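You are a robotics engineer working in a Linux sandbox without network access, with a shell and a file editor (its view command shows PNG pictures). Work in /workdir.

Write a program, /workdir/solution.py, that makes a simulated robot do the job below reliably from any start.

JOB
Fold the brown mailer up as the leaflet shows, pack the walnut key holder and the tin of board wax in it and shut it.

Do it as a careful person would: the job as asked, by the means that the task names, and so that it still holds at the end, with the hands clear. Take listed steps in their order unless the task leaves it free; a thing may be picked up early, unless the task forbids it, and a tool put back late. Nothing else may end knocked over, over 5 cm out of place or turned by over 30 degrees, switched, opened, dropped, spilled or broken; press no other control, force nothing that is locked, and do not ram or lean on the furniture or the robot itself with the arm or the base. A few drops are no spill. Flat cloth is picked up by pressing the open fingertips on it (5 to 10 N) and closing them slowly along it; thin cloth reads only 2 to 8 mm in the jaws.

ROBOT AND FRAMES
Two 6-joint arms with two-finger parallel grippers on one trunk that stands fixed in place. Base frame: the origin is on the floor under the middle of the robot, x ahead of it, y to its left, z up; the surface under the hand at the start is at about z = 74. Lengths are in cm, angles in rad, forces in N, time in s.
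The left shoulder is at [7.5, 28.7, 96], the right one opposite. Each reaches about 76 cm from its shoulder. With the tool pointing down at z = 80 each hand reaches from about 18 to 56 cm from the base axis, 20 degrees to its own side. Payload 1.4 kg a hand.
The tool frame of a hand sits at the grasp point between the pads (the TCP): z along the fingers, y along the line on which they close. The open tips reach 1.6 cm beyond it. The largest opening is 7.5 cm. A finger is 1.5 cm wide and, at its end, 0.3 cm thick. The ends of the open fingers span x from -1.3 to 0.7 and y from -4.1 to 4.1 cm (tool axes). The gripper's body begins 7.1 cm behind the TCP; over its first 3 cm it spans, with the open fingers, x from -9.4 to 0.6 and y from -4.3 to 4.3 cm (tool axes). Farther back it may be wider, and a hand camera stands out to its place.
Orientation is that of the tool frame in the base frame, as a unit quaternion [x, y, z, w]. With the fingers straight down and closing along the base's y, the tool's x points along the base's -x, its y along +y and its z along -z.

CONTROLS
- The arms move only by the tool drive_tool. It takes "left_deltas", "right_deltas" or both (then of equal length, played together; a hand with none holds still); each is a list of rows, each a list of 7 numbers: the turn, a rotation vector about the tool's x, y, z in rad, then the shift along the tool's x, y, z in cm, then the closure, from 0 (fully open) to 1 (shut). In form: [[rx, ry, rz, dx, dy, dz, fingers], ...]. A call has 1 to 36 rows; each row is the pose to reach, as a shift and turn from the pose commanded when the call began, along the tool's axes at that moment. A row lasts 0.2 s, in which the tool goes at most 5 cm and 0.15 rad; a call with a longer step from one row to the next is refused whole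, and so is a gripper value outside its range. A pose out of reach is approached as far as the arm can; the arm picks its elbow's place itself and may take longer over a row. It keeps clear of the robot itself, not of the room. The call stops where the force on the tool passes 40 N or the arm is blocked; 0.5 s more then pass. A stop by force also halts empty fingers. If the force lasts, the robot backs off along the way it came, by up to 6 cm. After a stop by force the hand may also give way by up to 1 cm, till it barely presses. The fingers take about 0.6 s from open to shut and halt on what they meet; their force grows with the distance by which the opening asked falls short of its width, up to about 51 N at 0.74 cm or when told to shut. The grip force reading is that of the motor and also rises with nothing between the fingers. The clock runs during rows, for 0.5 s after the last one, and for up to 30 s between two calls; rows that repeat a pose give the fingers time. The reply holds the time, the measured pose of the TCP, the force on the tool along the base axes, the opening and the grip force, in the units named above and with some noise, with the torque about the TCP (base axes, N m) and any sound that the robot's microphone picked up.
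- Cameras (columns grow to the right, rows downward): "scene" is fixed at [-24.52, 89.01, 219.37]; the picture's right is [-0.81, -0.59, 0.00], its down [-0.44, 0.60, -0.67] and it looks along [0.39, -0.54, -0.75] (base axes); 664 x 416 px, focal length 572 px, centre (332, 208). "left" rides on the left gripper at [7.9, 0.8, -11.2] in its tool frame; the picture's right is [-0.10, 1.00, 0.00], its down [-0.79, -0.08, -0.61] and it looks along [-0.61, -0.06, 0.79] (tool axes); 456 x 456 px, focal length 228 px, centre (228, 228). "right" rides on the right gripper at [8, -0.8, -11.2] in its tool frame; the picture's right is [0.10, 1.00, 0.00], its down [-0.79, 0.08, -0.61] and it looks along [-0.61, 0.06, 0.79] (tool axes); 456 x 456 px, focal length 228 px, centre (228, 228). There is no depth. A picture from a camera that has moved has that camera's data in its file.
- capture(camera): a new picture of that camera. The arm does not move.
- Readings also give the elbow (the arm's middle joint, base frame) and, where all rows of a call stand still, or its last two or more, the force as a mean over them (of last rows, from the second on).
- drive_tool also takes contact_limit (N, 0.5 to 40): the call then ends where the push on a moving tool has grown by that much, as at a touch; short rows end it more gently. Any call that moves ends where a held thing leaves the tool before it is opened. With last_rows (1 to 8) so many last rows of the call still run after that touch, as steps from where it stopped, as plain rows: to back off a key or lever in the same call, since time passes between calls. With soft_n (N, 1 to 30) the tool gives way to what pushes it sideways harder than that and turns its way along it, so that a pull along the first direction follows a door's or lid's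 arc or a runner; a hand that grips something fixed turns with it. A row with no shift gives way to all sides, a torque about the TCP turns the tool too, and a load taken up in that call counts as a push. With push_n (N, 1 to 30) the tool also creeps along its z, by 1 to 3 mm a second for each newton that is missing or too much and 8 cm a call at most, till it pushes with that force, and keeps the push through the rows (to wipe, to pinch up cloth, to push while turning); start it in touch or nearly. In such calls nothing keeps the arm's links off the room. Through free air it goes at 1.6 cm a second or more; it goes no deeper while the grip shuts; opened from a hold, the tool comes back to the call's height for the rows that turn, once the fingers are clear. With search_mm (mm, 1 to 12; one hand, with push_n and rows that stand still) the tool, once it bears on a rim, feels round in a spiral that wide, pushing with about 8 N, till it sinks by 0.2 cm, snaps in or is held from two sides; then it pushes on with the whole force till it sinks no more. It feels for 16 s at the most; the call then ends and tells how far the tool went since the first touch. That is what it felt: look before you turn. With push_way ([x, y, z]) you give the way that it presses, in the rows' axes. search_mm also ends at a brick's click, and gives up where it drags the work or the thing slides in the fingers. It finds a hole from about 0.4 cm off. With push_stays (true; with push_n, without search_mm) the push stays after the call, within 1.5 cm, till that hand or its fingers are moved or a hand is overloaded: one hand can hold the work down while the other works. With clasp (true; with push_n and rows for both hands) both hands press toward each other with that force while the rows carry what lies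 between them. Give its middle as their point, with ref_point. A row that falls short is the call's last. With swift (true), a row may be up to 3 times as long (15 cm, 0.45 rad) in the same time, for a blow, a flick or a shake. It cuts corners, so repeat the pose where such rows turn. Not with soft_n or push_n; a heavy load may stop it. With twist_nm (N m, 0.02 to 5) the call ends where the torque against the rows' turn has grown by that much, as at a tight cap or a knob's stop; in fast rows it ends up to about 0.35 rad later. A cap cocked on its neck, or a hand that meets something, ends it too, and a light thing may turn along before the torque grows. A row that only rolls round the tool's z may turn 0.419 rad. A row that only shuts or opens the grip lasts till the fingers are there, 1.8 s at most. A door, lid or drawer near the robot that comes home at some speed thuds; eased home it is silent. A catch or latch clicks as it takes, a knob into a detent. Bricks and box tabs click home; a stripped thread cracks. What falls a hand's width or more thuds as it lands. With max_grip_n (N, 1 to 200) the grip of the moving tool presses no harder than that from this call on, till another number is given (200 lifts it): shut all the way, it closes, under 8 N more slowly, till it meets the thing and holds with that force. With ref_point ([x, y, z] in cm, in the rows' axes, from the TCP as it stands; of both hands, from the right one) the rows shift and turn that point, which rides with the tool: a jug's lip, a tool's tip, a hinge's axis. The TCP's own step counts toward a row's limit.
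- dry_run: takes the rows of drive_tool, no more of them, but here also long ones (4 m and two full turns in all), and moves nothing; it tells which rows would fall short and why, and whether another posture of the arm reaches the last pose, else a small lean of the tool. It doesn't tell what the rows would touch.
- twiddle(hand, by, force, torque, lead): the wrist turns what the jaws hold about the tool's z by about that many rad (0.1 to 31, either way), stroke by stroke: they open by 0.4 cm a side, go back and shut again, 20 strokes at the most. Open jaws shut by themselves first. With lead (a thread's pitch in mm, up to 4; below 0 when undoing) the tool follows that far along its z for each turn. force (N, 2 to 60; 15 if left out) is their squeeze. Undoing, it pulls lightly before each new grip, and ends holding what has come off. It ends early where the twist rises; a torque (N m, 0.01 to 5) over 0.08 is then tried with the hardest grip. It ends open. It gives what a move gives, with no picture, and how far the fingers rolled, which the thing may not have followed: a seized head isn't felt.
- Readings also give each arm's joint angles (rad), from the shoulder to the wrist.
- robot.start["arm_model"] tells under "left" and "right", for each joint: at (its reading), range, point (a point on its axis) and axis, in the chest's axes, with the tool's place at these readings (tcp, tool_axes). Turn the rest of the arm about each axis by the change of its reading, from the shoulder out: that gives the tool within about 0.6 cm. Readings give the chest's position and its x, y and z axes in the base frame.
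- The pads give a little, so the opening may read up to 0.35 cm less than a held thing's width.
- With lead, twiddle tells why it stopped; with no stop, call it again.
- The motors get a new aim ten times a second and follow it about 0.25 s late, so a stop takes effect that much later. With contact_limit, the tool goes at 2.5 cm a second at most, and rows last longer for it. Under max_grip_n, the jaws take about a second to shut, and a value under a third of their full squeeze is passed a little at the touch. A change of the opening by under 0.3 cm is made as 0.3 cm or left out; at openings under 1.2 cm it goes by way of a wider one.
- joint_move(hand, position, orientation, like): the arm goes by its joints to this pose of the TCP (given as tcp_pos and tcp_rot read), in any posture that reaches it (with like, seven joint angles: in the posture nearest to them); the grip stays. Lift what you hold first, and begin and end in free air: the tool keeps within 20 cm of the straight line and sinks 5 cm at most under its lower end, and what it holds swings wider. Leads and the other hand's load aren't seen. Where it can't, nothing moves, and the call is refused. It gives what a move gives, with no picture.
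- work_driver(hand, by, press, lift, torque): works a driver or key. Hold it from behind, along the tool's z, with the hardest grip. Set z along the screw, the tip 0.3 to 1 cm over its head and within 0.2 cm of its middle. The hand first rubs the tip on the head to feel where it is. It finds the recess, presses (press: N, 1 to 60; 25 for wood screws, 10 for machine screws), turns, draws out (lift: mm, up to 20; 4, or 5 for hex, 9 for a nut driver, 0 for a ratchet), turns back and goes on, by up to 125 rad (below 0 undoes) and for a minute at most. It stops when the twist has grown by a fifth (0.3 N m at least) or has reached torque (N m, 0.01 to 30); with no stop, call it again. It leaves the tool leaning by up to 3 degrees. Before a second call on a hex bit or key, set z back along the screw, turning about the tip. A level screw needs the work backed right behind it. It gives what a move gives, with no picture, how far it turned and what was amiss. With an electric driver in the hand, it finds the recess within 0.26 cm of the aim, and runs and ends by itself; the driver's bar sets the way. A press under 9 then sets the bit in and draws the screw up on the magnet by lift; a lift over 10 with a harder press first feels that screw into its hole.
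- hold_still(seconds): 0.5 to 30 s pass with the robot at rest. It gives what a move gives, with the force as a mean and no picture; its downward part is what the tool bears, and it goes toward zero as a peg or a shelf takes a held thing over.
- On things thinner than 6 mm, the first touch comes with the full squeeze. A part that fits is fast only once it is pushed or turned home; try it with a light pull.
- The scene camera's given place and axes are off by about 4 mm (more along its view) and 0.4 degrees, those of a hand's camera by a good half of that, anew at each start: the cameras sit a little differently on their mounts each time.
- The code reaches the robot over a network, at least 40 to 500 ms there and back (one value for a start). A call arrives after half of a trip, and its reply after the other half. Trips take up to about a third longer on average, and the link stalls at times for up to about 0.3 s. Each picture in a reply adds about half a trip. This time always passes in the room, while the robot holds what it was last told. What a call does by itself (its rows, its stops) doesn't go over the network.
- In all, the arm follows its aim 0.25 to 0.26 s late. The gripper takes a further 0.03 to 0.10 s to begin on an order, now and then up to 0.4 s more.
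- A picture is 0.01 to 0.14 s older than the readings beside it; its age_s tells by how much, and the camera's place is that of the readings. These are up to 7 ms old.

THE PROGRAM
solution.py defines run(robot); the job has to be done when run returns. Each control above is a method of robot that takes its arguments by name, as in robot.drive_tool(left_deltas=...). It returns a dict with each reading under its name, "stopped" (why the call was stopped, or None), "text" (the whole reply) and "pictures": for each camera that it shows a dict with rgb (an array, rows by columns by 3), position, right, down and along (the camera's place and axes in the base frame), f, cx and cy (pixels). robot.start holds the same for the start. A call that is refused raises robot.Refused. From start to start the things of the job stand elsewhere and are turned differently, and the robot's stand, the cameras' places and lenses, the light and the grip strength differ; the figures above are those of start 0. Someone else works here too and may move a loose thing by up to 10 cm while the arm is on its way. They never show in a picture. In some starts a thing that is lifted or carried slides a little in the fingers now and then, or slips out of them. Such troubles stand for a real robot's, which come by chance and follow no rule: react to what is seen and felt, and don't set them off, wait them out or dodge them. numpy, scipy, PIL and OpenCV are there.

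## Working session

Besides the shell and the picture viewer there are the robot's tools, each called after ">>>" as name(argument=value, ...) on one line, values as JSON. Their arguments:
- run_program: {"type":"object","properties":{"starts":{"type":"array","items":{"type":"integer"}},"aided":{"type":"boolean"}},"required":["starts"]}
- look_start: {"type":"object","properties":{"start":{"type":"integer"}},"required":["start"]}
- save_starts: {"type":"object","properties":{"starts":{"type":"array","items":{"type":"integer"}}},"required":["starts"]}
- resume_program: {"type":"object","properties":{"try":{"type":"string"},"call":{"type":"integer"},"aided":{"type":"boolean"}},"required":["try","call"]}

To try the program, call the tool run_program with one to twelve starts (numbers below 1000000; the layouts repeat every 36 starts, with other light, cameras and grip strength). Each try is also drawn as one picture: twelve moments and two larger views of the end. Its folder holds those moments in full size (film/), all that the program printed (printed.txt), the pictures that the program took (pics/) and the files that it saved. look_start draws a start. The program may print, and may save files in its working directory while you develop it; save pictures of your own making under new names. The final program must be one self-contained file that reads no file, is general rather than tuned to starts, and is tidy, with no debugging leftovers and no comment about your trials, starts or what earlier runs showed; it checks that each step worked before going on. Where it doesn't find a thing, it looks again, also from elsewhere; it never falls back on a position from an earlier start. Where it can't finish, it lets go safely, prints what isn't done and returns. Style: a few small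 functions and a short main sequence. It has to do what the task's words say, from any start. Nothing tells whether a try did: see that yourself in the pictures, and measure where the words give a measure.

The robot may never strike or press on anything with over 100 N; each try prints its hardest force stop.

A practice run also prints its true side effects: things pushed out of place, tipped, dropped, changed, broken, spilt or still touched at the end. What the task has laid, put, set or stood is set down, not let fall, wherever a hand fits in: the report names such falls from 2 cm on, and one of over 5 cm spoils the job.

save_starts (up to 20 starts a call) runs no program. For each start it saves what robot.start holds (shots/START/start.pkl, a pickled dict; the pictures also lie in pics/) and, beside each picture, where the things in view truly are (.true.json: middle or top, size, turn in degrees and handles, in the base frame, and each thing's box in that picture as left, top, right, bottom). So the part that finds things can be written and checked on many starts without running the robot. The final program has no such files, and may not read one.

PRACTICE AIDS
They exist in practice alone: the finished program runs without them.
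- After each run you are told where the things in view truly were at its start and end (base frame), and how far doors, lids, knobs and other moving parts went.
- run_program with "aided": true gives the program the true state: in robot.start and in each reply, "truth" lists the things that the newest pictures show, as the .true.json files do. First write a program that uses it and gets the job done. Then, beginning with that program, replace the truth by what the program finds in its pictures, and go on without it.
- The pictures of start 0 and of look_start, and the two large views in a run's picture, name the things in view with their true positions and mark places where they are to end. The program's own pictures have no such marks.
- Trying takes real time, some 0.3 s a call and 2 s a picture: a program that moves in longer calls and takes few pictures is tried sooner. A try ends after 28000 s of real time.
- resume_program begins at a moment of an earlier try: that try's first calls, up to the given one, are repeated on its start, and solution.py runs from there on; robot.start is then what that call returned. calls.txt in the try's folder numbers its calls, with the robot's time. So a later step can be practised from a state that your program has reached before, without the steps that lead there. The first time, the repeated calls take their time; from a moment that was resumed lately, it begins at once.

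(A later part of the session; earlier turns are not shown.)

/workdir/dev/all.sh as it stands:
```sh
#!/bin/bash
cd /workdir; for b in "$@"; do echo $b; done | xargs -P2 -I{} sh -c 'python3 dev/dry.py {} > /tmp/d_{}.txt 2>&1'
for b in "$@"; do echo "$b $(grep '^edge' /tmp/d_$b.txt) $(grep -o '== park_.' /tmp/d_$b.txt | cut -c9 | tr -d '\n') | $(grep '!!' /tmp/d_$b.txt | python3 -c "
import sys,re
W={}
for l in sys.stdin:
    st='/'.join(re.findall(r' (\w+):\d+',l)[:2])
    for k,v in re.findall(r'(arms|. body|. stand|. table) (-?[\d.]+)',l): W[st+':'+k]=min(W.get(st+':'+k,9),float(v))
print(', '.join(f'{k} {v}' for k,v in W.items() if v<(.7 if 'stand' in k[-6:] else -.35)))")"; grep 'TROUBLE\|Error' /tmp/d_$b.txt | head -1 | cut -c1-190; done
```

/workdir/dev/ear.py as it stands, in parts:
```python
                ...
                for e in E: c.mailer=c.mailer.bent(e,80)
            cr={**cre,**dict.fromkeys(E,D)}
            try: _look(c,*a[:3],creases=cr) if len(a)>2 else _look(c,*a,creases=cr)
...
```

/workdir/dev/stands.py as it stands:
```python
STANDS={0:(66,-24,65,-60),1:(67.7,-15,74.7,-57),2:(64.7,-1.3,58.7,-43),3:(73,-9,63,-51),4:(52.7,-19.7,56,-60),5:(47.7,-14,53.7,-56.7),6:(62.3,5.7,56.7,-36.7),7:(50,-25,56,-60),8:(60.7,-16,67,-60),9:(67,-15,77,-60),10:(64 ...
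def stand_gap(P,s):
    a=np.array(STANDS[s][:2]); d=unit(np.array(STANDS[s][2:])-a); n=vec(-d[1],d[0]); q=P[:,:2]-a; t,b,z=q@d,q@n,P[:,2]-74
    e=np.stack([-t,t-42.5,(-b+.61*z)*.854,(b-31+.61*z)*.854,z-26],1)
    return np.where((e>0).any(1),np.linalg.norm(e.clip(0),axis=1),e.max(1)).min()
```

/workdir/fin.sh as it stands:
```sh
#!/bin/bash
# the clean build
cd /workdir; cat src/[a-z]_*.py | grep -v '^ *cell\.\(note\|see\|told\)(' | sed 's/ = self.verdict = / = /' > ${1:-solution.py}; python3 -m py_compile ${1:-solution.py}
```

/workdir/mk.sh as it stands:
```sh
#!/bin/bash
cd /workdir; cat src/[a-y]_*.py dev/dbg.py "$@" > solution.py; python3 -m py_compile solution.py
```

```bash
cd /workdir && sed -i "s/cr={\*\*cre,\*\*dict.fromkeys(E,D)}/cr={**dict.fromkeys(E,D),**cre}/" dev/ear.py && grep -n "fast\|thaw(Cell" dev/dry.py | cut -c1-260; sed -i "s/c.fast=\[\]/c.fast=[]; c.closing=[]/" dev/dry.py
(timeout 500 python3 dev/ear.py 7 116_ 113_start1 109_start1[1256] > /tmp/e1.txt 2>&1 & timeout 500 python3 dev/ear.py 7 113_start2 109_start17 109_start43 109_start9 > /tmp/e2.txt 2>&1; wait); cat /tmp/e1.txt /tmp/e2.txt | tr ' ' '\n' | grep -c '^p'; cat /tmp/e1.txt /tmp/e2.txt | tr ' ' '\n' | grep '<<<\|NoPic\|Stuck'; tail -5 /tmp/d_0.txt | cut -c1-200
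```

```text
34:        any(f.name=='seat_side' for f in st) and c.fasten(*c.closing); h.cq=plans[h][-1][2]; h.joints=h.aim-(h.true_joints(h.aim)-h.aim); h.sent_joints=h.joints; h.width=(.7 if st[-1].name=='fold_wing' else c.wares[h].width if h.gap==0 and any(f.name in('pi
109
p214:56/81<<<
p219:57/91<<<
p199:45/78<<<
p206:46/86<<<
p174:NoPic
p212:57/91<<<
p212:53/83<<<
p208:47/82<<<
    ~~~~~~~~~^^^^^^^^^^^^^^^^^^^^^^^^^^^^^^^^^^^^^^^^^^^^^^^^^^^^^^^^^^^^^^^^^^^^^^^^^^^^^^^^^^^^^^^^^^^^^^^^^^^^
  File "/workdir/dev/dry.py", line 34, in move
    any(f.name=='seat_side' for f in st) and c.fasten(*c.closing); h.cq=plans[h][-1][2]; h.joints=h.aim-(h.true_joints(h.aim)-h.aim); h.sent_joints=h.joints; h.width=(.7 if st[-1].name=='fold_wing' el
                                                       ^^^^^^^^^
AttributeError: 'Cell' object has no attribute 'closing'
```

```bash
cd /workdir && sed -n 1,22p dev/dry.py | cut -c1-220; grep -n "clicked\|fast" dev/dry.py | cut -c1-100; cat dev/d.sh
```

```text
# kinematic dry run of solution.py: python3 dev/dry.py START
import sys,pickle,json,glob,os,traceback,numpy as np
from scipy.spatial.transform import Rotation
s=sys.argv[1]; G={}
exec(compile(open('/workdir/solution.py').read(),'solution.py','exec'),G); exec(open('/workdir/dev/hull.py').read(),G)
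st=pickle.load(open(f'/workdir/shots/{s}/start.pkl','rb'))
st['truth']=[t for f in glob.glob(f'/workdir/shots/{s}/pics/*.true.json') for t in json.load(open(f))['things']]
coll=G['coll']; C=G['Cell']; TIP=G['TIP']; clock=[0,0]; seen=set()
def move(c,steps,speed=3.0,**k):
    plans={}
    for h,way in steps.items():
        A=[]; cmd=h.command; h.command=lambda q,p,A=A,cmd=cmd:(A.append((q,h.gap,cmd(q,p))),A[-1][2])[1]
        try: rows=h.plan(way,speed)
        finally: del h.command
        h.deltas(rows); plans[h]=A
    st=[f for f in traceback.extract_stack() if f.filename=='solution.py' and f.name not in('run','<dictcomp>','work','attempt')]
    W={}; n=max(map(len,plans.values())); clock[0]+=.9+.2*n; pts=G['cloud'](c.mailer) if c.mailer else None
    def keep(k,v,t=''):
        if v<W.get(k,(99,))[0]: W[k]=(v,t)
    for i in range(n):
        Q={h:(plans[h][min(i,len(plans[h])-1)] if h in plans else (h.aim,h.gap,getattr(h,'cq',h.aim))) for h in c.hands.values()}
        S={h:coll.spheres(h,*Q[h][:2]) for h in Q}; SC={h:coll.spheres(h,Q[h][2],Q[h][1]) for h in Q}; keep('arms',min(coll.arm_gap(*S.values()),coll.arm_gap(*SC.values()))-1)
34:        any(f.name=='seat_side' for f in st) and c.fasten(*c.closing); h.cq=plans[h][-1][2]; h.jo
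#!/bin/bash
cd /workdir; python3 dev/dry.py ${1:-9} | grep -v '^   !! . card[^,]*$' | cut -c1-200 | sed 's/\(== [a-z_]*\).*/\1/' | tr '\n' '~' | sed 's/~==/ ==/g' | tr '~' '\n'
```

```bash
cd /workdir && ./mk.sh exp/g1.py && timeout 500 dev/all.sh 0 3 7 2 2>&1 | tail -12 | cut -c1-200; tail -n1 /tmp/d_{0,3,7,2}.txt | cut -c1-100; ./fin.sh && cp solution.py sol_117.py && diff sol_114.py solution.py; awk 'length>140' solution.py | wc -l; python3 -m pyflakes solution.py 2>&1 | head
```

```text
0 edge 22 bench [40.  8.] l | 
3 edge 22 bench [40.  8.] lr | 
7 edge 17 bench [40.  8.] l | 
2 edge 17 bench [40. 18.] l | 
==> /tmp/d_0.txt <==
dry time 657 s, 186 pictures

==> /tmp/d_3.txt <==
dry time 665 s, 187 pictures

==> /tmp/d_7.txt <==
dry time 656 s, 186 pictures

==> /tmp/d_2.txt <==
dry time 670 s, 187 pictures
653c653
<         self.clicked = False
---
>         self.closing = []  # the creases that the next click of tabs will lock
664a665,670
>     def listen(self, reply):
>         """Note from any reply whether the tabs of a side wall have clicked home."""
>         if 'click' in str(reply.get('heard')):
>             self.fasten(*self.closing)
>         return reply
> 
672c678
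<             reply = self.robot.drive_tool(**deltas, **options)
---
>             reply = self.listen(self.robot.drive_tool(**deltas, **options))
675d680
<             self.clicked |= 'click' in str(reply.get('heard'))
696c701
<         hand.read(reply)
---
>         hand.read(self.listen(reply))
729c734
<         view = View(self.robot.capture(camera=camera)['pictures'][camera])
---
>         view = View(self.listen(self.robot.capture(camera=camera))['pictures'][camera])
798a804,805
>                 if name[0] == 'front ear':  # it may stand outward, whatever was done to it
>                     angles = np.r_[angles, -70:0:3]
803c810
<                 self.mailer = guesses[np.argmax(support - 1.5 * ((angles - expected[name]) / doubts[name]) ** 2)]
---
>                 self.mailer = guesses[np.argmax(support - np.minimum(1.5 * ((angles - expected[name]) / doubts[name]) ** 2, 10))]
1365d1371
<     cell.clicked = False
1370c1376
<         if not cell.clicked:
---
>         if not locked(cell, hand):
1373d1378
<     note_lock(cell, hand)
1388d1392
<         note_lock(cell, hand)
1394,1398d1397
< def note_lock(cell, hand):
<     if cell.clicked:
<         cell.fasten(*[(name, hand.side) for name in ('outer', 'top', 'inner', 'front ear', 'back ear')])
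< 
< 
1416a1416
>     cell.closing = [(name, hand.side) for name in ('outer', 'top', 'inner', 'front ear', 'back ear')]
1755c1755
<             yield stand_front, cell.right, ['front']
---
>             yield stand_front, cell.right, ['front', ('front ear', 1), ('front ear', -1)]
0
python3.13: No module named pyflakes
```

>>> run_program(starts=[72,74,75,76,78,79,80,82,85,105,98,99])

```text
start 72: the program ran to its end; ended at 999 s after 478 calls; force stops 0; side effects: none; picture: runs/117_start72/film.png
truly, at the start (base frame, cm): brown mailer middle [41.3, -3.6, 74.1], turned -121.0 degrees; walnut key holder middle [45.3, 35.1, 74.9], turned 28.0 degrees; brown mailer inside top [41.6, -3.8, 74.3], turned -121.0 degrees; tin of board wax middle [49.0, -35.3, 74.9], turned 97.0 degrees; brown mailer left front ear middle [39.8, 11.4, 74.1], turned to -0.0 degrees (shut 90.0, open 0.0); brown mailer front wall middle [33.5, 1.0, 74.1], turned to 0.0 degrees (shut 90.0, open 0.0); brown mailer left outer wall middle [47.9, 7.6, 74.1], turned to -0.0 degrees (shut 90.0, open 0.0); brown mailer left wall top middle [49.7, 10.6, 74.1], turned to 0.0 degrees (shut 90.0, open 0.0); brown mailer left inner wall middle [51.4, 13.5, 74.1], turned to 0.0 degrees (shut 90.0, open 0.0); brown mailer right front ear middle [27.4, -9.5, 74.1], turned to -0.0 degrees (shut 90.0, open 0.0); brown mailer left back ear middle [55.1, 2.3, 74.1], turned to 0.0 degrees (shut 90.0, open 0.0); brown mailer back wall middle [49.1, -8.2, 74.1], turned to -0.0 degrees (shut 90.0, open 0.0); brown mailer right outer wall middle [34.7, -14.8, 74.1], turned to -0.0 degrees (shut 90.0, open 0.0); brown mailer right wall top middle [32.9, -17.8, 74.1], turned to 0.0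 degrees (shut 90.0, open 0.0); brown mailer right back ear middle [42.8, -18.6, 74.1], turned to 0.0 degrees (shut 90.0, open 0.0); brown mailer right inner wall middle [31.1, -20.7, 74.1], turned to 0.0 degrees (shut 90.0, open 0.0)
truly, at the end (base frame, cm): brown mailer right wall top middle [37.2, -0.8, 80.4], turned to 93.4 degrees (shut 90.0, open 0.0); brown mailer left wall top middle [41.8, 17.7, 80.4], turned to 92.4 degrees (shut 90.0, open 0.0); brown mailer right outer wall middle [37.1, -1.1, 77.3], turned to 89.6 degrees (shut 90.0, open 0.0); brown mailer right lid wing middle [37.6, 0.4, 77.9], turned to 101.5 degrees (shut 90.0, open 0.0); brown mailer right inner wall middle [37.3, -0.4, 77.3], turned to 85.9 degrees (shut 90.0, open 0.0); brown mailer left lid wing middle [41.6, 16.7, 77.9], turned to 95.0 degrees (shut 90.0, open 0.0); brown mailer left outer wall middle [41.9, 18.0, 77.3], turned to 89.6 degrees (shut 90.0, open 0.0); brown mailer left inner wall middle [41.7, 17.3, 77.3], turned to 86.9 degrees (shut 90.0, open 0.0); brown mailer lid middle [39.5, 8.4, 80.2], turned to 91.2 degrees (shut 90.0, open 0.0); brown mailer front wall middle [33.7, 9.9, 77.3], turned to 89.3 degrees (shut 90.0, open 0.0); brown mailer back wall middle [45.2, 7.0, 77.3], turned to 91.1 degrees (shut 90.0, open 0.0)
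truly, parts that move: brown mailer left front ear turns from 90 (shut) to 0 (open) degrees: -0 at the start, -67.8 to 163.8 on the way, 89.5 at the end; brown mailer front wall turns from 90 (shut) to 0 (open) degrees: 0 at the start, 0 to 158.4 on the way, 89.3 at the end; brown mailer left outer wall turns from 90 (shut) to 0 (open) degrees: -0 at the start, -0 to 90.3 on the way, 89.6 at the end; brown mailer left wall top turns from 90 (shut) to 0 (open) degrees: 0 at the start, 0 to 98 on the way, 92.4 at the end; brown mailer left inner wall turns from 90 (shut) to 0 (open) degrees: 0 at the start, 0 to 108.5 on the way, 86.9 at the end; brown mailer right front ear turns from 90 (shut) to 0 (open) degrees: -0 at the start, -67.8 to 149.6 on the way, 89.5 at the end; brown mailer left back ear turns from 90 (shut) to 0 (open) degrees: 0 at the start, -24.7 to 158.1 on the way, 89.5 at the end; brown mailer back wall turns from 90 (shut) to 0 (open) degrees: -0 at the start, -0.3 to 146.9 on the way, 91.1 at the end
The mailer is folded, packed and shut.

start 74: the program ran to its end; ended at 1065 s after 468 calls; force stops 0; side effects: none; picture: runs/117_start74/film.png
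truly, at the start (base frame, cm): brown mailer middle [41.0, 0.6, 74.1], turned -40.0 degrees; walnut key holder middle [28.5, 39.8, 74.9], turned -21.0 degrees; brown mailer inside top [41.2, 0.9, 74.3], turned -40.0 degrees; tin of board wax middle [39.4, -27.8, 74.9], turned -61.0 degrees; brown mailer front wall middle [35.2, -6.3, 74.1], turned to 0.0 degrees (shut 90.0, open 0.0); brown mailer right front ear middle [44.6, -14.0, 74.1], turned to -0.0 degrees (shut 90.0, open 0.0); brown mailer left front ear middle [26.0, 1.6, 74.1], turned to -0.0 degrees (shut 90.0, open 0.0); brown mailer left inner wall middle [25.7, 13.4, 74.1], turned to 0.0 degrees (shut 90.0, open 0.0); brown mailer left wall top middle [28.3, 11.2, 74.1], turned to 0.0 degrees (shut 90.0, open 0.0); brown mailer left outer wall middle [31.0, 9.0, 74.1], turned to -0.0 degrees (shut 90.0, open 0.0); brown mailer right outer wall middle [51.0, -7.7, 74.1], turned to -0.0 degrees (shut 90.0, open 0.0); brown mailer left back ear middle [37.4, 15.3, 74.1], turned to 0.0 degrees (shut 90.0, open 0.0); brown mailer right wall top middle [53.6, -9.9, 74.1], turned to 0.0 degrees (shut 90.0, open 0.0); brown mailer back wall middle [46.8, 7.6, 74.1], turned to -0.0 degrees (shut 90.0, open 0.0); brown mailer right inner wall middle [56.3, -12.1, 74.1], turned to 0.0 degrees (shut 90.0, open 0.0); brown mailer right back ear middle [56.0, -0.3, 74.1], turned to 0.0 degrees (shut 90.0, open 0.0)
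truly, at the end (base frame, cm): brown mailer right wall top middle [36.8, -0.5, 80.4], turned to 92.9 degrees (shut 90.0, open 0.0); brown mailer left wall top middle [41.6, 17.9, 80.4], turned to 92.2 degrees (shut 90.0, open 0.0); brown mailer right outer wall middle [36.7, -0.9, 77.3], turned to 89.6 degrees (shut 90.0, open 0.0); brown mailer right lid wing middle [37.2, 0.7, 77.9], turned to 101.7 degrees (shut 90.0, open 0.0); brown mailer right inner wall middle [36.9, -0.2, 77.3], turned to 86.5 degrees (shut 90.0, open 0.0); brown mailer left lid wing middle [41.4, 16.8, 77.9], turned to 96.6 degrees (shut 90.0, open 0.0); brown mailer left outer wall middle [41.7, 18.2, 77.3], turned to 89.6 degrees (shut 90.0, open 0.0); brown mailer left inner wall middle [41.5, 17.5, 77.3], turned to 87.2 degrees (shut 90.0, open 0.0); brown mailer lid middle [39.2, 8.7, 80.2], turned to 91.1 degrees (shut 90.0, open 0.0); brown mailer front wall middle [33.4, 10.2, 77.3], turned to 89.2 degrees (shut 90.0, open 0.0); brown mailer back wall middle [44.8, 7.2, 77.3], turned to 91.2 degrees (shut 90.0, open 0.0); mailer leaflet middle [71.6, -22.9, 87.3], turned -98.0 degrees
truly, parts that move: brown mailer front wall turns from 90 (shut) to 0 (open) degrees: 0 at the start, 0 to 156.8 on the way, 89.2 at the end; brown mailer right front ear turns from 90 (shut) to 0 (open) degrees: -0 at the start, -62.9 to 148.9 on the way, 89.5 at the end; brown mailer left front ear turns from 90 (shut) to 0 (open) degrees: -0 at the start, -62.9 to 162.9 on the way, 89.5 at the end; brown mailer left inner wall turns from 90 (shut) to 0 (open) degrees: 0 at the start, 0 to 107.4 on the way, 87.2 at the end; brown mailer left wall top turns from 90 (shut) to 0 (open) degrees: 0 at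 the start, 0 to 98.1 on the way, 92.2 at the end; brown mailer left outer wall turns from 90 (shut) to 0 (open) degrees: -0 at the start, -0 to 90.4 on the way, 89.6 at the end; brown mailer right outer wall turns from 90 (shut) to 0 (open) degrees: -0 at the start, -0 to 90.3 on the way, 89.6 at the end; brown mailer left back ear turns from 90 (shut) to 0 (open) degrees: 0 at the start, -24.7 to 153.9 on the way, 89.5 at the end
The mailer is folded, packed and shut.

start 75: the program ran to its end; ended at 888 s after 480 calls; force stops 0; side effects: none; picture: runs/117_start75/film.png
truly, at the start (base frame, cm): brown mailer middle [42.6, 10.3, 74.1], turned -34.0 degrees; walnut key holder middle [40.0, 39.8, 74.9], turned 6.0 degrees; brown mailer inside top [42.8, 10.6, 74.3], turned -34.0 degrees; tin of board wax middle [54.6, -17.8, 74.9], turned -110.0 degrees; brown mailer left back ear middle [37.4, 24.4, 74.1], turned to 0.0 degrees (shut 90.0, open 0.0); brown mailer left inner wall middle [26.0, 21.3, 74.1], turned to 0.0 degrees (shut 90.0, open 0.0); brown mailer left wall top middle [28.8, 19.4, 74.1], turned to 0.0 degrees (shut 90.0, open 0.0); brown mailer left outer wall middle [31.8, 17.5, 74.1], turned to -0.0 degrees (shut 90.0, open 0.0); brown mailer left lid wing middle [43.4, 31.4, 74.1], turned to 0.0 degrees (shut 90.0, open 0.0); brown mailer left front ear middle [27.6, 9.5, 74.1], turned to -0.0 degrees (shut 90.0, open 0.0); brown mailer back wall middle [47.6, 17.8, 74.1], turned to -0.0 degrees (shut 90.0, open 0.0); brown mailer lid middle [52.5, 25.2, 74.1], turned to -0.0 degrees (shut 90.0, open 0.0); brown mailer front wall middle [37.6, 2.7, 74.1], turned to 0.0 degrees (shut 90.0, open 0.0); brown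 mailer tuck flap middle [57.2, 32.3, 74.1], turned to -0.0 degrees (shut 90.0, open 0.0); brown mailer right back ear middle [57.6, 11.0, 74.1], turned to 0.0 degrees (shut 90.0, open 0.0); brown mailer right lid wing middle [61.7, 19.2, 74.1], turned to 0.0 degrees (shut 90.0, open 0.0)
truly, at the end (base frame, cm): brown mailer right wall top middle [36.0, -1.0, 80.4], turned to 93.3 degrees (shut 90.0, open 0.0); brown mailer left wall top middle [40.0, 17.6, 80.4], turned to 91.9 degrees (shut 90.0, open 0.0); brown mailer right outer wall middle [35.9, -1.3, 77.3], turned to 89.6 degrees (shut 90.0, open 0.0); brown mailer right lid wing middle [36.3, 0.2, 77.9], turned to 101.5 degrees (shut 90.0, open 0.0); brown mailer right inner wall middle [36.1, -0.6, 77.3], turned to 86.1 degrees (shut 90.0, open 0.0); brown mailer left outer wall middle [40.0, 17.9, 77.3], turned to 89.6 degrees (shut 90.0, open 0.0); brown mailer left lid wing middle [39.8, 16.3, 77.9], turned to 101.5 degrees (shut 90.0, open 0.0); brown mailer left inner wall middle [39.9, 17.2, 77.3], turned to 87.5 degrees (shut 90.0, open 0.0); brown mailer lid middle [38.0, 8.3, 80.2], turned to 91.2 degrees (shut 90.0, open 0.0); brown mailer front wall middle [32.2, 9.5, 77.3], turned to 89.2 degrees (shut 90.0, open 0.0); brown mailer back wall middle [43.7, 7.1, 77.3], turned to 91.1 degrees (shut 90.0, open 0.0)
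truly, parts that move: brown mailer left back ear turns from 90 (shut) to 0 (open) degrees: 0 at the start, -24.8 to 163.4 on the way, 89.5 at the end; brown mailer left inner wall turns from 90 (shut) to 0 (open) degrees: 0 at the start, 0 to 106.9 on the way, 87.5 at the end; brown mailer left wall top turns from 90 (shut) to 0 (open) degrees: 0 at the start, 0 to 96.9 on the way, 91.9 at the end; brown mailer left outer wall turns from 90 (shut) to 0 (open) degrees: -0 at the start, -0 to 90.4 on the way, 89.6 at the end; brown mailer left lid wing turns from 90 (shut) to 0 (open) degrees: 0 at the start, -9.3 to 172 on the way, 101.5 at the end; brown mailer left front ear turns from 90 (shut) to 0 (open) degrees: -0 at the start, -75.7 to 157.1 on the way, 89.5 at the end; brown mailer back wall turns from 90 (shut) to 0 (open) degrees: -0 at the start, -0.3 to 148.2 on the way, 91.1 at the end; brown mailer lid turns from 90 (shut) to 0 (open) degrees: -0 at the start, -7.6 to 91.2 on the way, 91.2 at the end
The mailer is folded, packed and shut.

start 76: the program ran to its end; ended at 893 s after 475 calls; force stops 0; side effects: none; picture: runs/117_start76/film.png
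truly, at the start (base frame, cm): brown mailer middle [39.7, 12.4, 74.1], turned -84.0 degrees; walnut key holder middle [53.1, 37.9, 74.9], turned -33.0 degrees; brown mailer inside top [40.1, 12.4, 74.3], turned -84.0 degrees; tin of board wax middle [27.1, -22.9, 74.9], turned -139.0 degrees; brown mailer right front ear middle [32.2, -0.6, 74.1], turned to -0.0 degrees (shut 90.0, open 0.0); brown mailer right wall top middle [41.5, -4.0, 74.1], turned to 0.0 degrees (shut 90.0, open 0.0); brown mailer right inner wall middle [41.9, -7.4, 74.1], turned to 0.0 degrees (shut 90.0, open 0.0); brown mailer right outer wall middle [41.1, -0.5, 74.1], turned to -0.0 degrees (shut 90.0, open 0.0); brown mailer front wall middle [30.7, 11.4, 74.1], turned to 0.0 degrees (shut 90.0, open 0.0); brown mailer right back ear middle [49.9, 1.3, 74.1], turned to 0.0 degrees (shut 90.0, open 0.0); brown mailer left inner wall middle [37.4, 32.2, 74.1], turned to 0.0 degrees (shut 90.0, open 0.0); brown mailer back wall middle [48.7, 13.4, 74.1], turned to -0.0 degrees (shut 90.0, open 0.0); brown mailer left front ear middle [29.5, 23.4, 74.1], turned to -0.0 degrees (shut 90.0, open 0.0); brown mailer left wall top middle [37.8, 28.8, 74.1], turned to 0.0 degrees (shut 90.0, open 0.0); brown mailer left outer wall middle [38.2, 25.3, 74.1], turned to -0.0 degrees (shut 90.0, open 0.0); brown mailer right lid wing middle [58.8, 3.4, 74.1], turned to 0.0 degrees (shut 90.0, open 0.0)
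truly, at the end (base frame, cm): brown mailer right wall top middle [37.8, -1.4, 80.4], turned to 92.9 degrees (shut 90.0, open 0.0); brown mailer left wall top middle [40.8, 17.4, 80.4], turned to 92.1 degrees (shut 90.0, open 0.0); brown mailer right outer wall middle [37.8, -1.8, 77.3], turned to 89.6 degrees (shut 90.0, open 0.0); brown mailer right lid wing middle [38.1, -0.2, 77.9], turned to 101.6 degrees (shut 90.0, open 0.0); brown mailer right inner wall middle [37.9, -1.1, 77.3], turned to 86.5 degrees (shut 90.0, open 0.0); brown mailer left outer wall middle [40.8, 17.7, 77.3], turned to 89.6 degrees (shut 90.0, open 0.0); brown mailer left lid wing middle [40.6, 16.1, 77.9], turned to 101.5 degrees (shut 90.0, open 0.0); brown mailer left inner wall middle [40.7, 17.0, 77.3], turned to 87.2 degrees (shut 90.0, open 0.0); brown mailer lid middle [39.3, 8.0, 80.2], turned to 91.2 degrees (shut 90.0, open 0.0); brown mailer front wall middle [33.4, 8.9, 77.3], turned to 89.2 degrees (shut 90.0, open 0.0); brown mailer back wall middle [45.1, 7.1, 77.3], turned to 91.1 degrees (shut 90.0, open 0.0); mailer leaflet middle [64.3, -38.4, 87.3], turned -84.0 degrees
truly, parts that move: brown mailer right front ear turns from 90 (shut) to 0 (open) degrees: -0 at the start, -78.9 to 161 on the way, 89.5 at the end; brown mailer right wall top turns from 90 (shut) to 0 (open) degrees: 0 at the start, 0 to 98.3 on the way, 92.9 at the end; brown mailer right inner wall turns from 90 (shut) to 0 (open) degrees: 0 at the start, 0 to 107.2 on the way, 86.5 at the end; brown mailer right outer wall turns from 90 (shut) to 0 (open) degrees: -0 at the start, -0 to 90.4 on the way, 89.6 at the end; brown mailer front wall turns from 90 (shut) to 0 (open) degrees: 0 at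 the start, 0 to 161.6 on the way, 89.2 at the end; brown mailer right back ear turns from 90 (shut) to 0 (open) degrees: 0 at the start, -27.7 to 165.5 on the way, 89.5 at the end; brown mailer left inner wall turns from 90 (shut) to 0 (open) degrees: 0 at the start, 0 to 109.6 on the way, 87.2 at the end; brown mailer back wall turns from 90 (shut) to 0 (open) degrees: -0 at the start, -0.3 to 148.1 on the way, 91.1 at the end
The mailer is folded, packed and shut.

start 78: the program ran to its end; ended at 991 s after 501 calls; force stops 0; side effects: none; picture: runs/117_start78/film.png
truly, at the start (base frame, cm): brown mailer middle [34.1, 23.3, 74.1], turned -55.0 degrees; walnut key holder middle [36.2, 57.5, 74.9], turned -48.0 degrees; brown mailer inside top [34.4, 23.5, 74.3], turned -55.0 degrees; tin of board wax middle [34.4, -6.8, 74.9], turned 121.0 degrees; brown mailer right front ear middle [33.8, 8.3, 74.1], turned to -0.0 degrees (shut 90.0, open 0.0); brown mailer front wall middle [26.7, 18.1, 74.1], turned to 0.0 degrees (shut 90.0, open 0.0); brown mailer right outer wall middle [41.6, 12.7, 74.1], turned to -0.0 degrees (shut 90.0, open 0.0); brown mailer right wall top middle [43.6, 9.8, 74.1], turned to 0.0 degrees (shut 90.0, open 0.0); brown mailer right inner wall middle [45.6, 7.0, 74.1], turned to 0.0 degrees (shut 90.0, open 0.0); brown mailer left inner wall middle [22.6, 39.6, 74.1], turned to 0.0 degrees (shut 90.0, open 0.0); brown mailer left front ear middle [19.8, 28.1, 74.1], turned to -0.0 degrees (shut 90.0, open 0.0); brown mailer left wall top middle [24.6, 36.8, 74.1], turned to 0.0 degrees (shut 90.0, open 0.0); brown mailer right back ear middle [48.4, 18.6, 74.1], turned to 0.0 degrees (shut 90.0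, open 0.0); brown mailer left back ear middle [34.4, 38.4, 74.1], turned to 0.0 degrees (shut 90.0, open 0.0); brown mailer back wall middle [41.5, 28.5, 74.1], turned to -0.0 degrees (shut 90.0, open 0.0); brown mailer left outer wall middle [26.6, 33.9, 74.1], turned to -0.0 degrees (shut 90.0, open 0.0)
truly, at the end (base frame, cm): brown mailer right wall top middle [36.2, -0.1, 80.4], turned to 92.9 degrees (shut 90.0, open 0.0); brown mailer left wall top middle [40.1, 18.5, 80.4], turned to 92.1 degrees (shut 90.0, open 0.0); brown mailer right outer wall middle [36.2, -0.4, 77.3], turned to 89.6 degrees (shut 90.0, open 0.0); brown mailer right lid wing middle [36.5, 0.9, 77.9], turned to 95.3 degrees (shut 90.0, open 0.0); brown mailer right inner wall middle [36.3, 0.3, 77.3], turned to 86.4 degrees (shut 90.0, open 0.0); brown mailer left outer wall middle [40.2, 18.8, 77.3], turned to 89.6 degrees (shut 90.0, open 0.0); brown mailer left lid wing middle [40.0, 17.5, 77.9], turned to 95.6 degrees (shut 90.0, open 0.0); brown mailer left inner wall middle [40.1, 18.1, 77.3], turned to 87.3 degrees (shut 90.0, open 0.0); brown mailer lid middle [38.3, 9.2, 80.2], turned to 91.4 degrees (shut 90.0, open 0.0); brown mailer front wall middle [32.4, 10.4, 77.3], turned to 89.3 degrees (shut 90.0, open 0.0); brown mailer back wall middle [43.9, 8.0, 77.3], turned to 90.9 degrees (shut 90.0, open 0.0); mailer leaflet middle [69.5, -15.8, 87.3], turned -97.0 degrees
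truly, parts that move: brown mailer right front ear turns from 90 (shut) to 0 (open) degrees: -0 at the start, -78.5 to 163.8 on the way, 89.5 at the end; brown mailer front wall turns from 90 (shut) to 0 (open) degrees: 0 at the start, 0 to 161.2 on the way, 89.3 at the end; brown mailer right outer wall turns from 90 (shut) to 0 (open) degrees: -0 at the start, -0 to 90.2 on the way, 89.6 at the end; brown mailer right wall top turns from 90 (shut) to 0 (open) degrees: 0 at the start, 0 to 98.3 on the way, 92.9 at the end; brown mailer right inner wall turns from 90 (shut) to 0 (open) degrees: 0 at the start, 0 to 106.3 on the way, 86.4 at the end; brown mailer left inner wall turns from 90 (shut) to 0 (open) degrees: 0 at the start, 0 to 109.4 on the way, 87.3 at the end; brown mailer left front ear turns from 90 (shut) to 0 (open) degrees: -0 at the start, -78.5 to 154.6 on the way, 89.5 at the end; brown mailer left wall top turns from 90 (shut) to 0 (open) degrees: 0 at the start, 0 to 95.2 on the way, 92.1 at the end
The mailer is folded, packed and shut.

start 79: the program ran to its end; ended at 945 s after 469 calls; force stops 0; side effects: none; picture: runs/117_start79/film.png
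truly, at the start (base frame, cm): brown mailer middle [41.4, -1.8, 74.1], turned -100.0 degrees; walnut key holder middle [31.0, 38.3, 74.9], turned -26.0 degrees; brown mailer inside top [41.8, -1.8, 74.3], turned -100.0 degrees; tin of board wax middle [41.7, -32.4, 74.9], turned 149.0 degrees; brown mailer left inner wall middle [44.9, 17.8, 74.1], turned to 0.0 degrees (shut 90.0, open 0.0); brown mailer left front ear middle [34.7, 11.7, 74.1], turned to -0.0 degrees (shut 90.0, open 0.0); brown mailer left wall top middle [44.3, 14.5, 74.1], turned to 0.0 degrees (shut 90.0, open 0.0); brown mailer left outer wall middle [43.6, 11.0, 74.1], turned to -0.0 degrees (shut 90.0, open 0.0); brown mailer left back ear middle [52.3, 8.6, 74.1], turned to 0.0 degrees (shut 90.0, open 0.0); brown mailer front wall middle [32.5, -0.2, 74.1], turned to 0.0 degrees (shut 90.0, open 0.0); brown mailer back wall middle [50.3, -3.4, 74.1], turned to -0.0 degrees (shut 90.0, open 0.0); brown mailer left lid wing middle [61.0, 5.9, 74.1], turned to 0.0 degrees (shut 90.0, open 0.0); brown mailer right inner wall middle [37.9, -21.4, 74.1], turned to 0.0 degrees (shut 90.0, open 0.0); brown mailer right front ear middle [30.5, -12.1, 74.1], turned to -0.0 degrees (shut 90.0, open 0.0); brown mailer lid middle [59.0, -4.9, 74.1], turned to -0.0 degrees (shut 90.0, open 0.0); brown mailer right wall top middle [38.5, -18.0, 74.1], turned to 0.0 degrees (shut 90.0, open 0.0)
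truly, at the end (base frame, cm): brown mailer right wall top middle [38.6, -0.5, 80.4], turned to 93.3 degrees (shut 90.0, open 0.0); brown mailer left wall top middle [43.5, 17.8, 80.4], turned to 91.4 degrees (shut 90.0, open 0.0); brown mailer right outer wall middle [38.5, -0.9, 77.3], turned to 89.6 degrees (shut 90.0, open 0.0); brown mailer right lid wing middle [38.9, 0.5, 77.9], turned to 95.9 degrees (shut 90.0, open 0.0); brown mailer right inner wall middle [38.7, -0.2, 77.3], turned to 86.0 degrees (shut 90.0, open 0.0); brown mailer left lid wing middle [43.3, 16.6, 77.9], turned to 101.5 degrees (shut 90.0, open 0.0); brown mailer left outer wall middle [43.6, 18.2, 77.3], turned to 89.6 degrees (shut 90.0, open 0.0); brown mailer left inner wall middle [43.4, 17.5, 77.3], turned to 88.0 degrees (shut 90.0, open 0.0); brown mailer lid middle [41.1, 8.6, 80.2], turned to 91.3 degrees (shut 90.0, open 0.0); brown mailer front wall middle [35.3, 10.2, 77.3], turned to 89.3 degrees (shut 90.0, open 0.0); brown mailer back wall middle [46.7, 7.1, 77.3], turned to 91.0 degrees (shut 90.0, open 0.0)
truly, parts that move: brown mailer left inner wall turns from 90 (shut) to 0 (open) degrees: 0 at the start, 0 to 110.5 on the way, 88 at the end; brown mailer left front ear turns from 90 (shut) to 0 (open) degrees: -0 at the start, -42.4 to 157.1 on the way, 89.5 at the end; brown mailer left wall top turns from 90 (shut) to 0 (open) degrees: 0 at the start, 0 to 94.1 on the way, 91.4 at the end; brown mailer left outer wall turns from 90 (shut) to 0 (open) degrees: -0 at the start, -0.3 to 90.4 on the way, 89.6 at the end; brown mailer left back ear turns from 90 (shut) to 0 (open) degrees: 0 at the start, -24.7 to 158.9 on the way, 89.5 at the end; brown mailer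 front wall turns from 90 (shut) to 0 (open) degrees: 0 at the start, 0 to 150.5 on the way, 89.3 at the end; brown mailer back wall turns from 90 (shut) to 0 (open) degrees: -0 at the start, -0.3 to 147.9 on the way, 91 at the end; brown mailer left lid wing turns from 90 (shut) to 0 (open) degrees: 0 at the start, -7.6 to 172 on the way, 101.5 at the end
The mailer is folded, packed and shut.

start 80: the program ran to its end; ended at 895 s after 468 calls; force stops 1, the hardest at 40 N; side effects: none; picture: runs/117_start80/film.png
truly, at the start (base frame, cm): brown mailer middle [32.4, -5.2, 74.1], turned -80.0 degrees; walnut key holder middle [33.5, 43.6, 74.9], turned -9.0 degrees; brown mailer inside top [32.8, -5.1, 74.3], turned -80.0 degrees; tin of board wax middle [51.5, -41.3, 74.9], turned -35.0 degrees; brown mailer left outer wall middle [30.1, 7.6, 74.1], turned to -0.0 degrees (shut 90.0, open 0.0); brown mailer left front ear middle [21.5, 5.2, 74.1], turned to -0.0 degrees (shut 90.0, open 0.0); brown mailer left wall top middle [29.5, 11.1, 74.1], turned to 0.0 degrees (shut 90.0, open 0.0); brown mailer left inner wall middle [28.9, 14.4, 74.1], turned to 0.0 degrees (shut 90.0, open 0.0); brown mailer left back ear middle [39.1, 8.3, 74.1], turned to 0.0 degrees (shut 90.0, open 0.0); brown mailer front wall middle [23.5, -6.8, 74.1], turned to 0.0 degrees (shut 90.0, open 0.0); brown mailer back wall middle [41.3, -3.6, 74.1], turned to -0.0 degrees (shut 90.0, open 0.0); brown mailer left lid wing middle [48.2, 8.8, 74.1], turned to 0.0 degrees (shut 90.0, open 0.0); brown mailer right inner wall middle [35.9, -24.8, 74.1], turned to 0.0 degrees (shut 90.0, open 0.0); brown mailer right front ear middle [25.7, -18.7,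 74.1], turned to -0.0 degrees (shut 90.0, open 0.0); brown mailer lid middle [50.1, -2.0, 74.1], turned to -0.0 degrees (shut 90.0, open 0.0); brown mailer right outer wall middle [34.7, -18.0, 74.1], turned to -0.0 degrees (shut 90.0, open 0.0)
truly, at the end (base frame, cm): brown mailer right wall top middle [36.6, -1.3, 80.4], turned to 93.3 degrees (shut 90.0, open 0.0); brown mailer left wall top middle [40.9, 17.2, 80.4], turned to 91.9 degrees (shut 90.0, open 0.0); brown mailer right outer wall middle [36.5, -1.6, 77.3], turned to 89.6 degrees (shut 90.0, open 0.0); brown mailer right lid wing middle [36.9, -0.3, 77.9], turned to 95.4 degrees (shut 90.0, open 0.0); brown mailer right inner wall middle [36.7, -0.9, 77.3], turned to 86.0 degrees (shut 90.0, open 0.0); brown mailer left outer wall middle [41.0, 17.6, 77.3], turned to 89.6 degrees (shut 90.0, open 0.0); brown mailer left lid wing middle [40.7, 16.0, 77.9], turned to 101.5 degrees (shut 90.0, open 0.0); brown mailer left inner wall middle [40.9, 16.9, 77.3], turned to 87.5 degrees (shut 90.0, open 0.0); brown mailer lid middle [38.8, 8.0, 80.2], turned to 91.1 degrees (shut 90.0, open 0.0); brown mailer front wall middle [33.0, 9.3, 77.3], turned to 89.2 degrees (shut 90.0, open 0.0); brown mailer back wall middle [44.4, 6.6, 77.3], turned to 91.2 degrees (shut 90.0, open 0.0)
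truly, parts that move: brown mailer left outer wall turns from 90 (shut) to 0 (open) degrees: -0 at the start, -0 to 90.4 on the way, 89.6 at the end; brown mailer left front ear turns from 90 (shut) to 0 (open) degrees: -0 at the start, -73.7 to 163.6 on the way, 89.5 at the end; brown mailer left wall top turns from 90 (shut) to 0 (open) degrees: 0 at the start, 0 to 98 on the way, 91.9 at the end; brown mailer left inner wall turns from 90 (shut) to 0 (open) degrees: 0 at the start, 0 to 108.8 on the way, 87.5 at the end; brown mailer left back ear turns from 90 (shut) to 0 (open) degrees: 0 at the start, -24.7 to 172 on the way, 89.5 at the end; brown mailer front wall turns from 90 (shut) to 0 (open) degrees: 0 at the start, 0 to 159.9 on the way, 89.2 at the end; brown mailer back wall turns from 90 (shut) to 0 (open) degrees: -0 at the start, -0.3 to 148.2 on the way, 91.2 at the end; brown mailer left lid wing turns from 90 (shut) to 0 (open) degrees: 0 at the start, -7.2 to 172 on the way, 101.5 at the end
fold front (left hand): stopped in row 3 (right hand): the force on the tool passed its limit at 40 N (the readings are from after the stop); the commanded pose is now the measured one
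The mailer is folded, packed and shut.

start 82: the program ran to its end; ended at 938 s after 507 calls; force stops 0; side effects: none; picture: runs/117_start82/film.png
truly, at the start (base frame, cm): brown mailer middle [47.2, -4.5, 74.1], turned 47.0 degrees; walnut key holder middle [47.4, 33.0, 74.9], turned -123.0 degrees; brown mailer inside top [47.0, -4.3, 74.3], turned 47.0 degrees; tin of board wax middle [46.5, -28.8, 74.9], turned -32.0 degrees; brown mailer tuck flap middle [28.0, 13.7, 74.1], turned to -0.0 degrees (shut 90.0, open 0.0); brown mailer left inner wall middle [33.6, -19.0, 74.1], turned to 0.0 degrees (shut 90.0, open 0.0); brown mailer right lid wing middle [41.7, 15.9, 74.1], turned to 0.0 degrees (shut 90.0, open 0.0); brown mailer left front ear middle [45.4, -19.5, 74.1], turned to -0.0 degrees (shut 90.0, open 0.0); brown mailer left wall top middle [35.9, -16.5, 74.1], turned to 0.0 degrees (shut 90.0, open 0.0)
truly, at the end (base frame, cm): brown mailer right wall top middle [36.5, -0.5, 80.4], turned to 92.7 degrees (shut 90.0, open 0.0); brown mailer left wall top middle [40.8, 18.1, 80.4], turned to 91.5 degrees (shut 90.0, open 0.0); brown mailer right outer wall middle [36.4, -0.8, 77.3], turned to 89.6 degrees (shut 90.0, open 0.0); brown mailer right lid wing middle [36.8, 0.5, 77.9], turned to 95.2 degrees (shut 90.0, open 0.0); brown mailer right inner wall middle [36.6, -0.1, 77.3], turned to 86.6 degrees (shut 90.0, open 0.0); brown mailer left lid wing middle [40.7, 17.0, 77.9], turned to 95.4 degrees (shut 90.0, open 0.0); brown mailer left outer wall middle [40.9, 18.4, 77.3], turned to 89.6 degrees (shut 90.0, open 0.0); brown mailer left inner wall middle [40.7, 17.7, 77.3], turned to 87.9 degrees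 (shut 90.0, open 0.0); brown mailer lid middle [38.7, 8.8, 80.2], turned to 91.3 degrees (shut 90.0, open 0.0); brown mailer front wall middle [32.9, 10.1, 77.3], turned to 89.3 degrees (shut 90.0, open 0.0); brown mailer back wall middle [44.4, 7.5, 77.3], turned to 91.0 degrees (shut 90.0, open 0.0)
truly, parts that move: brown mailer tuck flap turns from 90 (shut) to 0 (open) degrees: -0 at the start, -0.8 to 115.9 on the way, 88.3 at the end; brown mailer left inner wall turns from 90 (shut) to 0 (open) degrees: 0 at the start, 0 to 109.3 on the way, 87.9 at the end; brown mailer right lid wing turns from 90 (shut) to 0 (open) degrees: 0 at the start, 0 to 172 on the way, 95.2 at the end; brown mailer left front ear turns from 90 (shut) to 0 (open) degrees: -0 at the start, -77.1 to 159.7 on the way, 89.5 at the end; brown mailer left wall top turns from 90 (shut) to 0 (open) degrees: 0 at the start, 0 to 94.3 on the way, 91.5 at the end; brown mailer left outer wall turns from 90 (shut) to 0 (open) degrees: -0 at the start, -0 to 90.3 on the way, 89.6 at the end; brown mailer lid turns from 90 (shut) to 0 (open) degrees: -0 at the start, -6.7 to 91.3 on the way, 91.3 at the end; brown mailer left back ear turns from 90 (shut) to 0 (open) degrees: 0 at the start, -26.6 to 164.8 on the way, 89.5 at the end
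The mailer is folded, packed and shut.

start 85: the program ran to its end; ended at 944 s after 499 calls; force stops 1, the hardest at 40 N; side effects: none; picture: runs/117_start85/film.png
truly, at the start (base frame, cm): brown mailer middle [30.8, -7.2, 74.1], turned -114.0 degrees; walnut key holder middle [30.7, 25.4, 74.9], turned 128.0 degrees; brown mailer inside top [31.2, -7.4, 74.3], turned -114.0 degrees; tin of board wax middle [27.4, -44.7, 74.9], turned 119.0 degrees; brown mailer left outer wall middle [36.1, 4.7, 74.1], turned to -0.0 degrees (shut 90.0, open 0.0); brown mailer left front ear middle [27.6, 7.5, 74.1], turned to -0.0 degrees (shut 90.0, open 0.0); brown mailer left wall top middle [37.5, 7.9, 74.1], turned to 0.0 degrees (shut 90.0, open 0.0); brown mailer left inner wall middle [38.9, 11.0, 74.1], turned to 0.0 degrees (shut 90.0, open 0.0); brown mailer right back ear middle [34.1, -21.9, 74.1], turned to 0.0 degrees (shut 90.0, open 0.0); brown mailer left back ear middle [43.9, 0.3, 74.1], turned to 0.0 degrees (shut 90.0, open 0.0); brown mailer right outer wall middle [25.6, -19.1, 74.1], turned to -0.0 degrees (shut 90.0, open 0.0); brown mailer right wall top middle [24.2, -22.3, 74.1], turned to 0.0 degrees (shut 90.0, open 0.0); brown mailer front wall middle [22.6, -3.6, 74.1], turned to 0.0 degrees (shut 90.0, open 0.0); brown mailer right lid wing middle [42.8, -24.6, 74.1], turned to 0.0 degrees (shut 90.0, open 0.0); brown mailer right inner wall middle [22.8, -25.4, 74.1], turned to 0.0 degrees (shut 90.0, open 0.0); brown mailer back wall middle [39.1, -10.9, 74.1], turned to -0.0 degrees (shut 90.0, open 0.0)
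truly, at the end (base frame, cm): brown mailer right wall top middle [36.7, -0.4, 80.4], turned to 93.2 degrees (shut 90.0, open 0.0); brown mailer left wall top middle [41.9, 17.9, 80.4], turned to 92.5 degrees (shut 90.0, open 0.0); brown mailer right outer wall middle [36.6, -0.7, 77.3], turned to 89.6 degrees (shut 90.0, open 0.0); brown mailer right lid wing middle [37.1, 0.8, 77.9], turned to 101.6 degrees (shut 90.0, open 0.0); brown mailer right inner wall middle [36.8, 0.0, 77.3], turned to 86.2 degrees (shut 90.0, open 0.0); brown mailer left outer wall middle [42.0, 18.2, 77.3], turned to 89.6 degrees (shut 90.0, open 0.0); brown mailer left lid wing middle [41.6, 16.7, 77.9], turned to 101.6 degrees (shut 90.0, open 0.0); brown mailer left inner wall middle [41.8, 17.5, 77.3], turned to 86.9 degrees (shut 90.0, open 0.0); brown mailer lid middle [39.3, 8.7, 80.2], turned to 91.2 degrees (shut 90.0, open 0.0); brown mailer front wall middle [33.6, 10.4, 77.3], turned to 89.2 degrees (shut 90.0, open 0.0); brown mailer back wall middle [44.9, 7.2, 77.3], turned to 91.1 degrees (shut 90.0, open 0.0)
truly, parts that move: brown mailer left outer wall turns from 90 (shut) to 0 (open) degrees: -0 at the start, -0 to 90.3 on the way, 89.6 at the end; brown mailer left front ear turns from 90 (shut) to 0 (open) degrees: -0 at the start, -75 to 166.9 on the way, 89.5 at the end; brown mailer left wall top turns from 90 (shut) to 0 (open) degrees: 0 at the start, -0.1 to 98.1 on the way, 92.5 at the end; brown mailer left inner wall turns from 90 (shut) to 0 (open) degrees: 0 at the start, 0 to 107 on the way, 86.9 at the end; brown mailer right back ear turns from 90 (shut) to 0 (open) degrees: 0 at the start, -10.4 to 158.8 on the way, 89.5 at the end; brown mailer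 left back ear turns from 90 (shut) to 0 (open) degrees: 0 at the start, -24.4 to 165.3 on the way, 89.5 at the end; brown mailer right outer wall turns from 90 (shut) to 0 (open) degrees: -0 at the start, -0 to 90.1 on the way, 89.6 at the end; brown mailer right wall top turns from 90 (shut) to 0 (open) degrees: 0 at the start, 0 to 98.2 on the way, 93.2 at the end
fold front (left hand): stopped in row 5 (right hand): the force on the tool passed its limit at 40 N (the readings are from after the stop); the commanded pose is now the measured one
The mailer is folded, packed and shut.

start 105: the program ran to its end; ended at 959 s after 480 calls; force stops 0; side effects: none; picture: runs/117_start105/film.png
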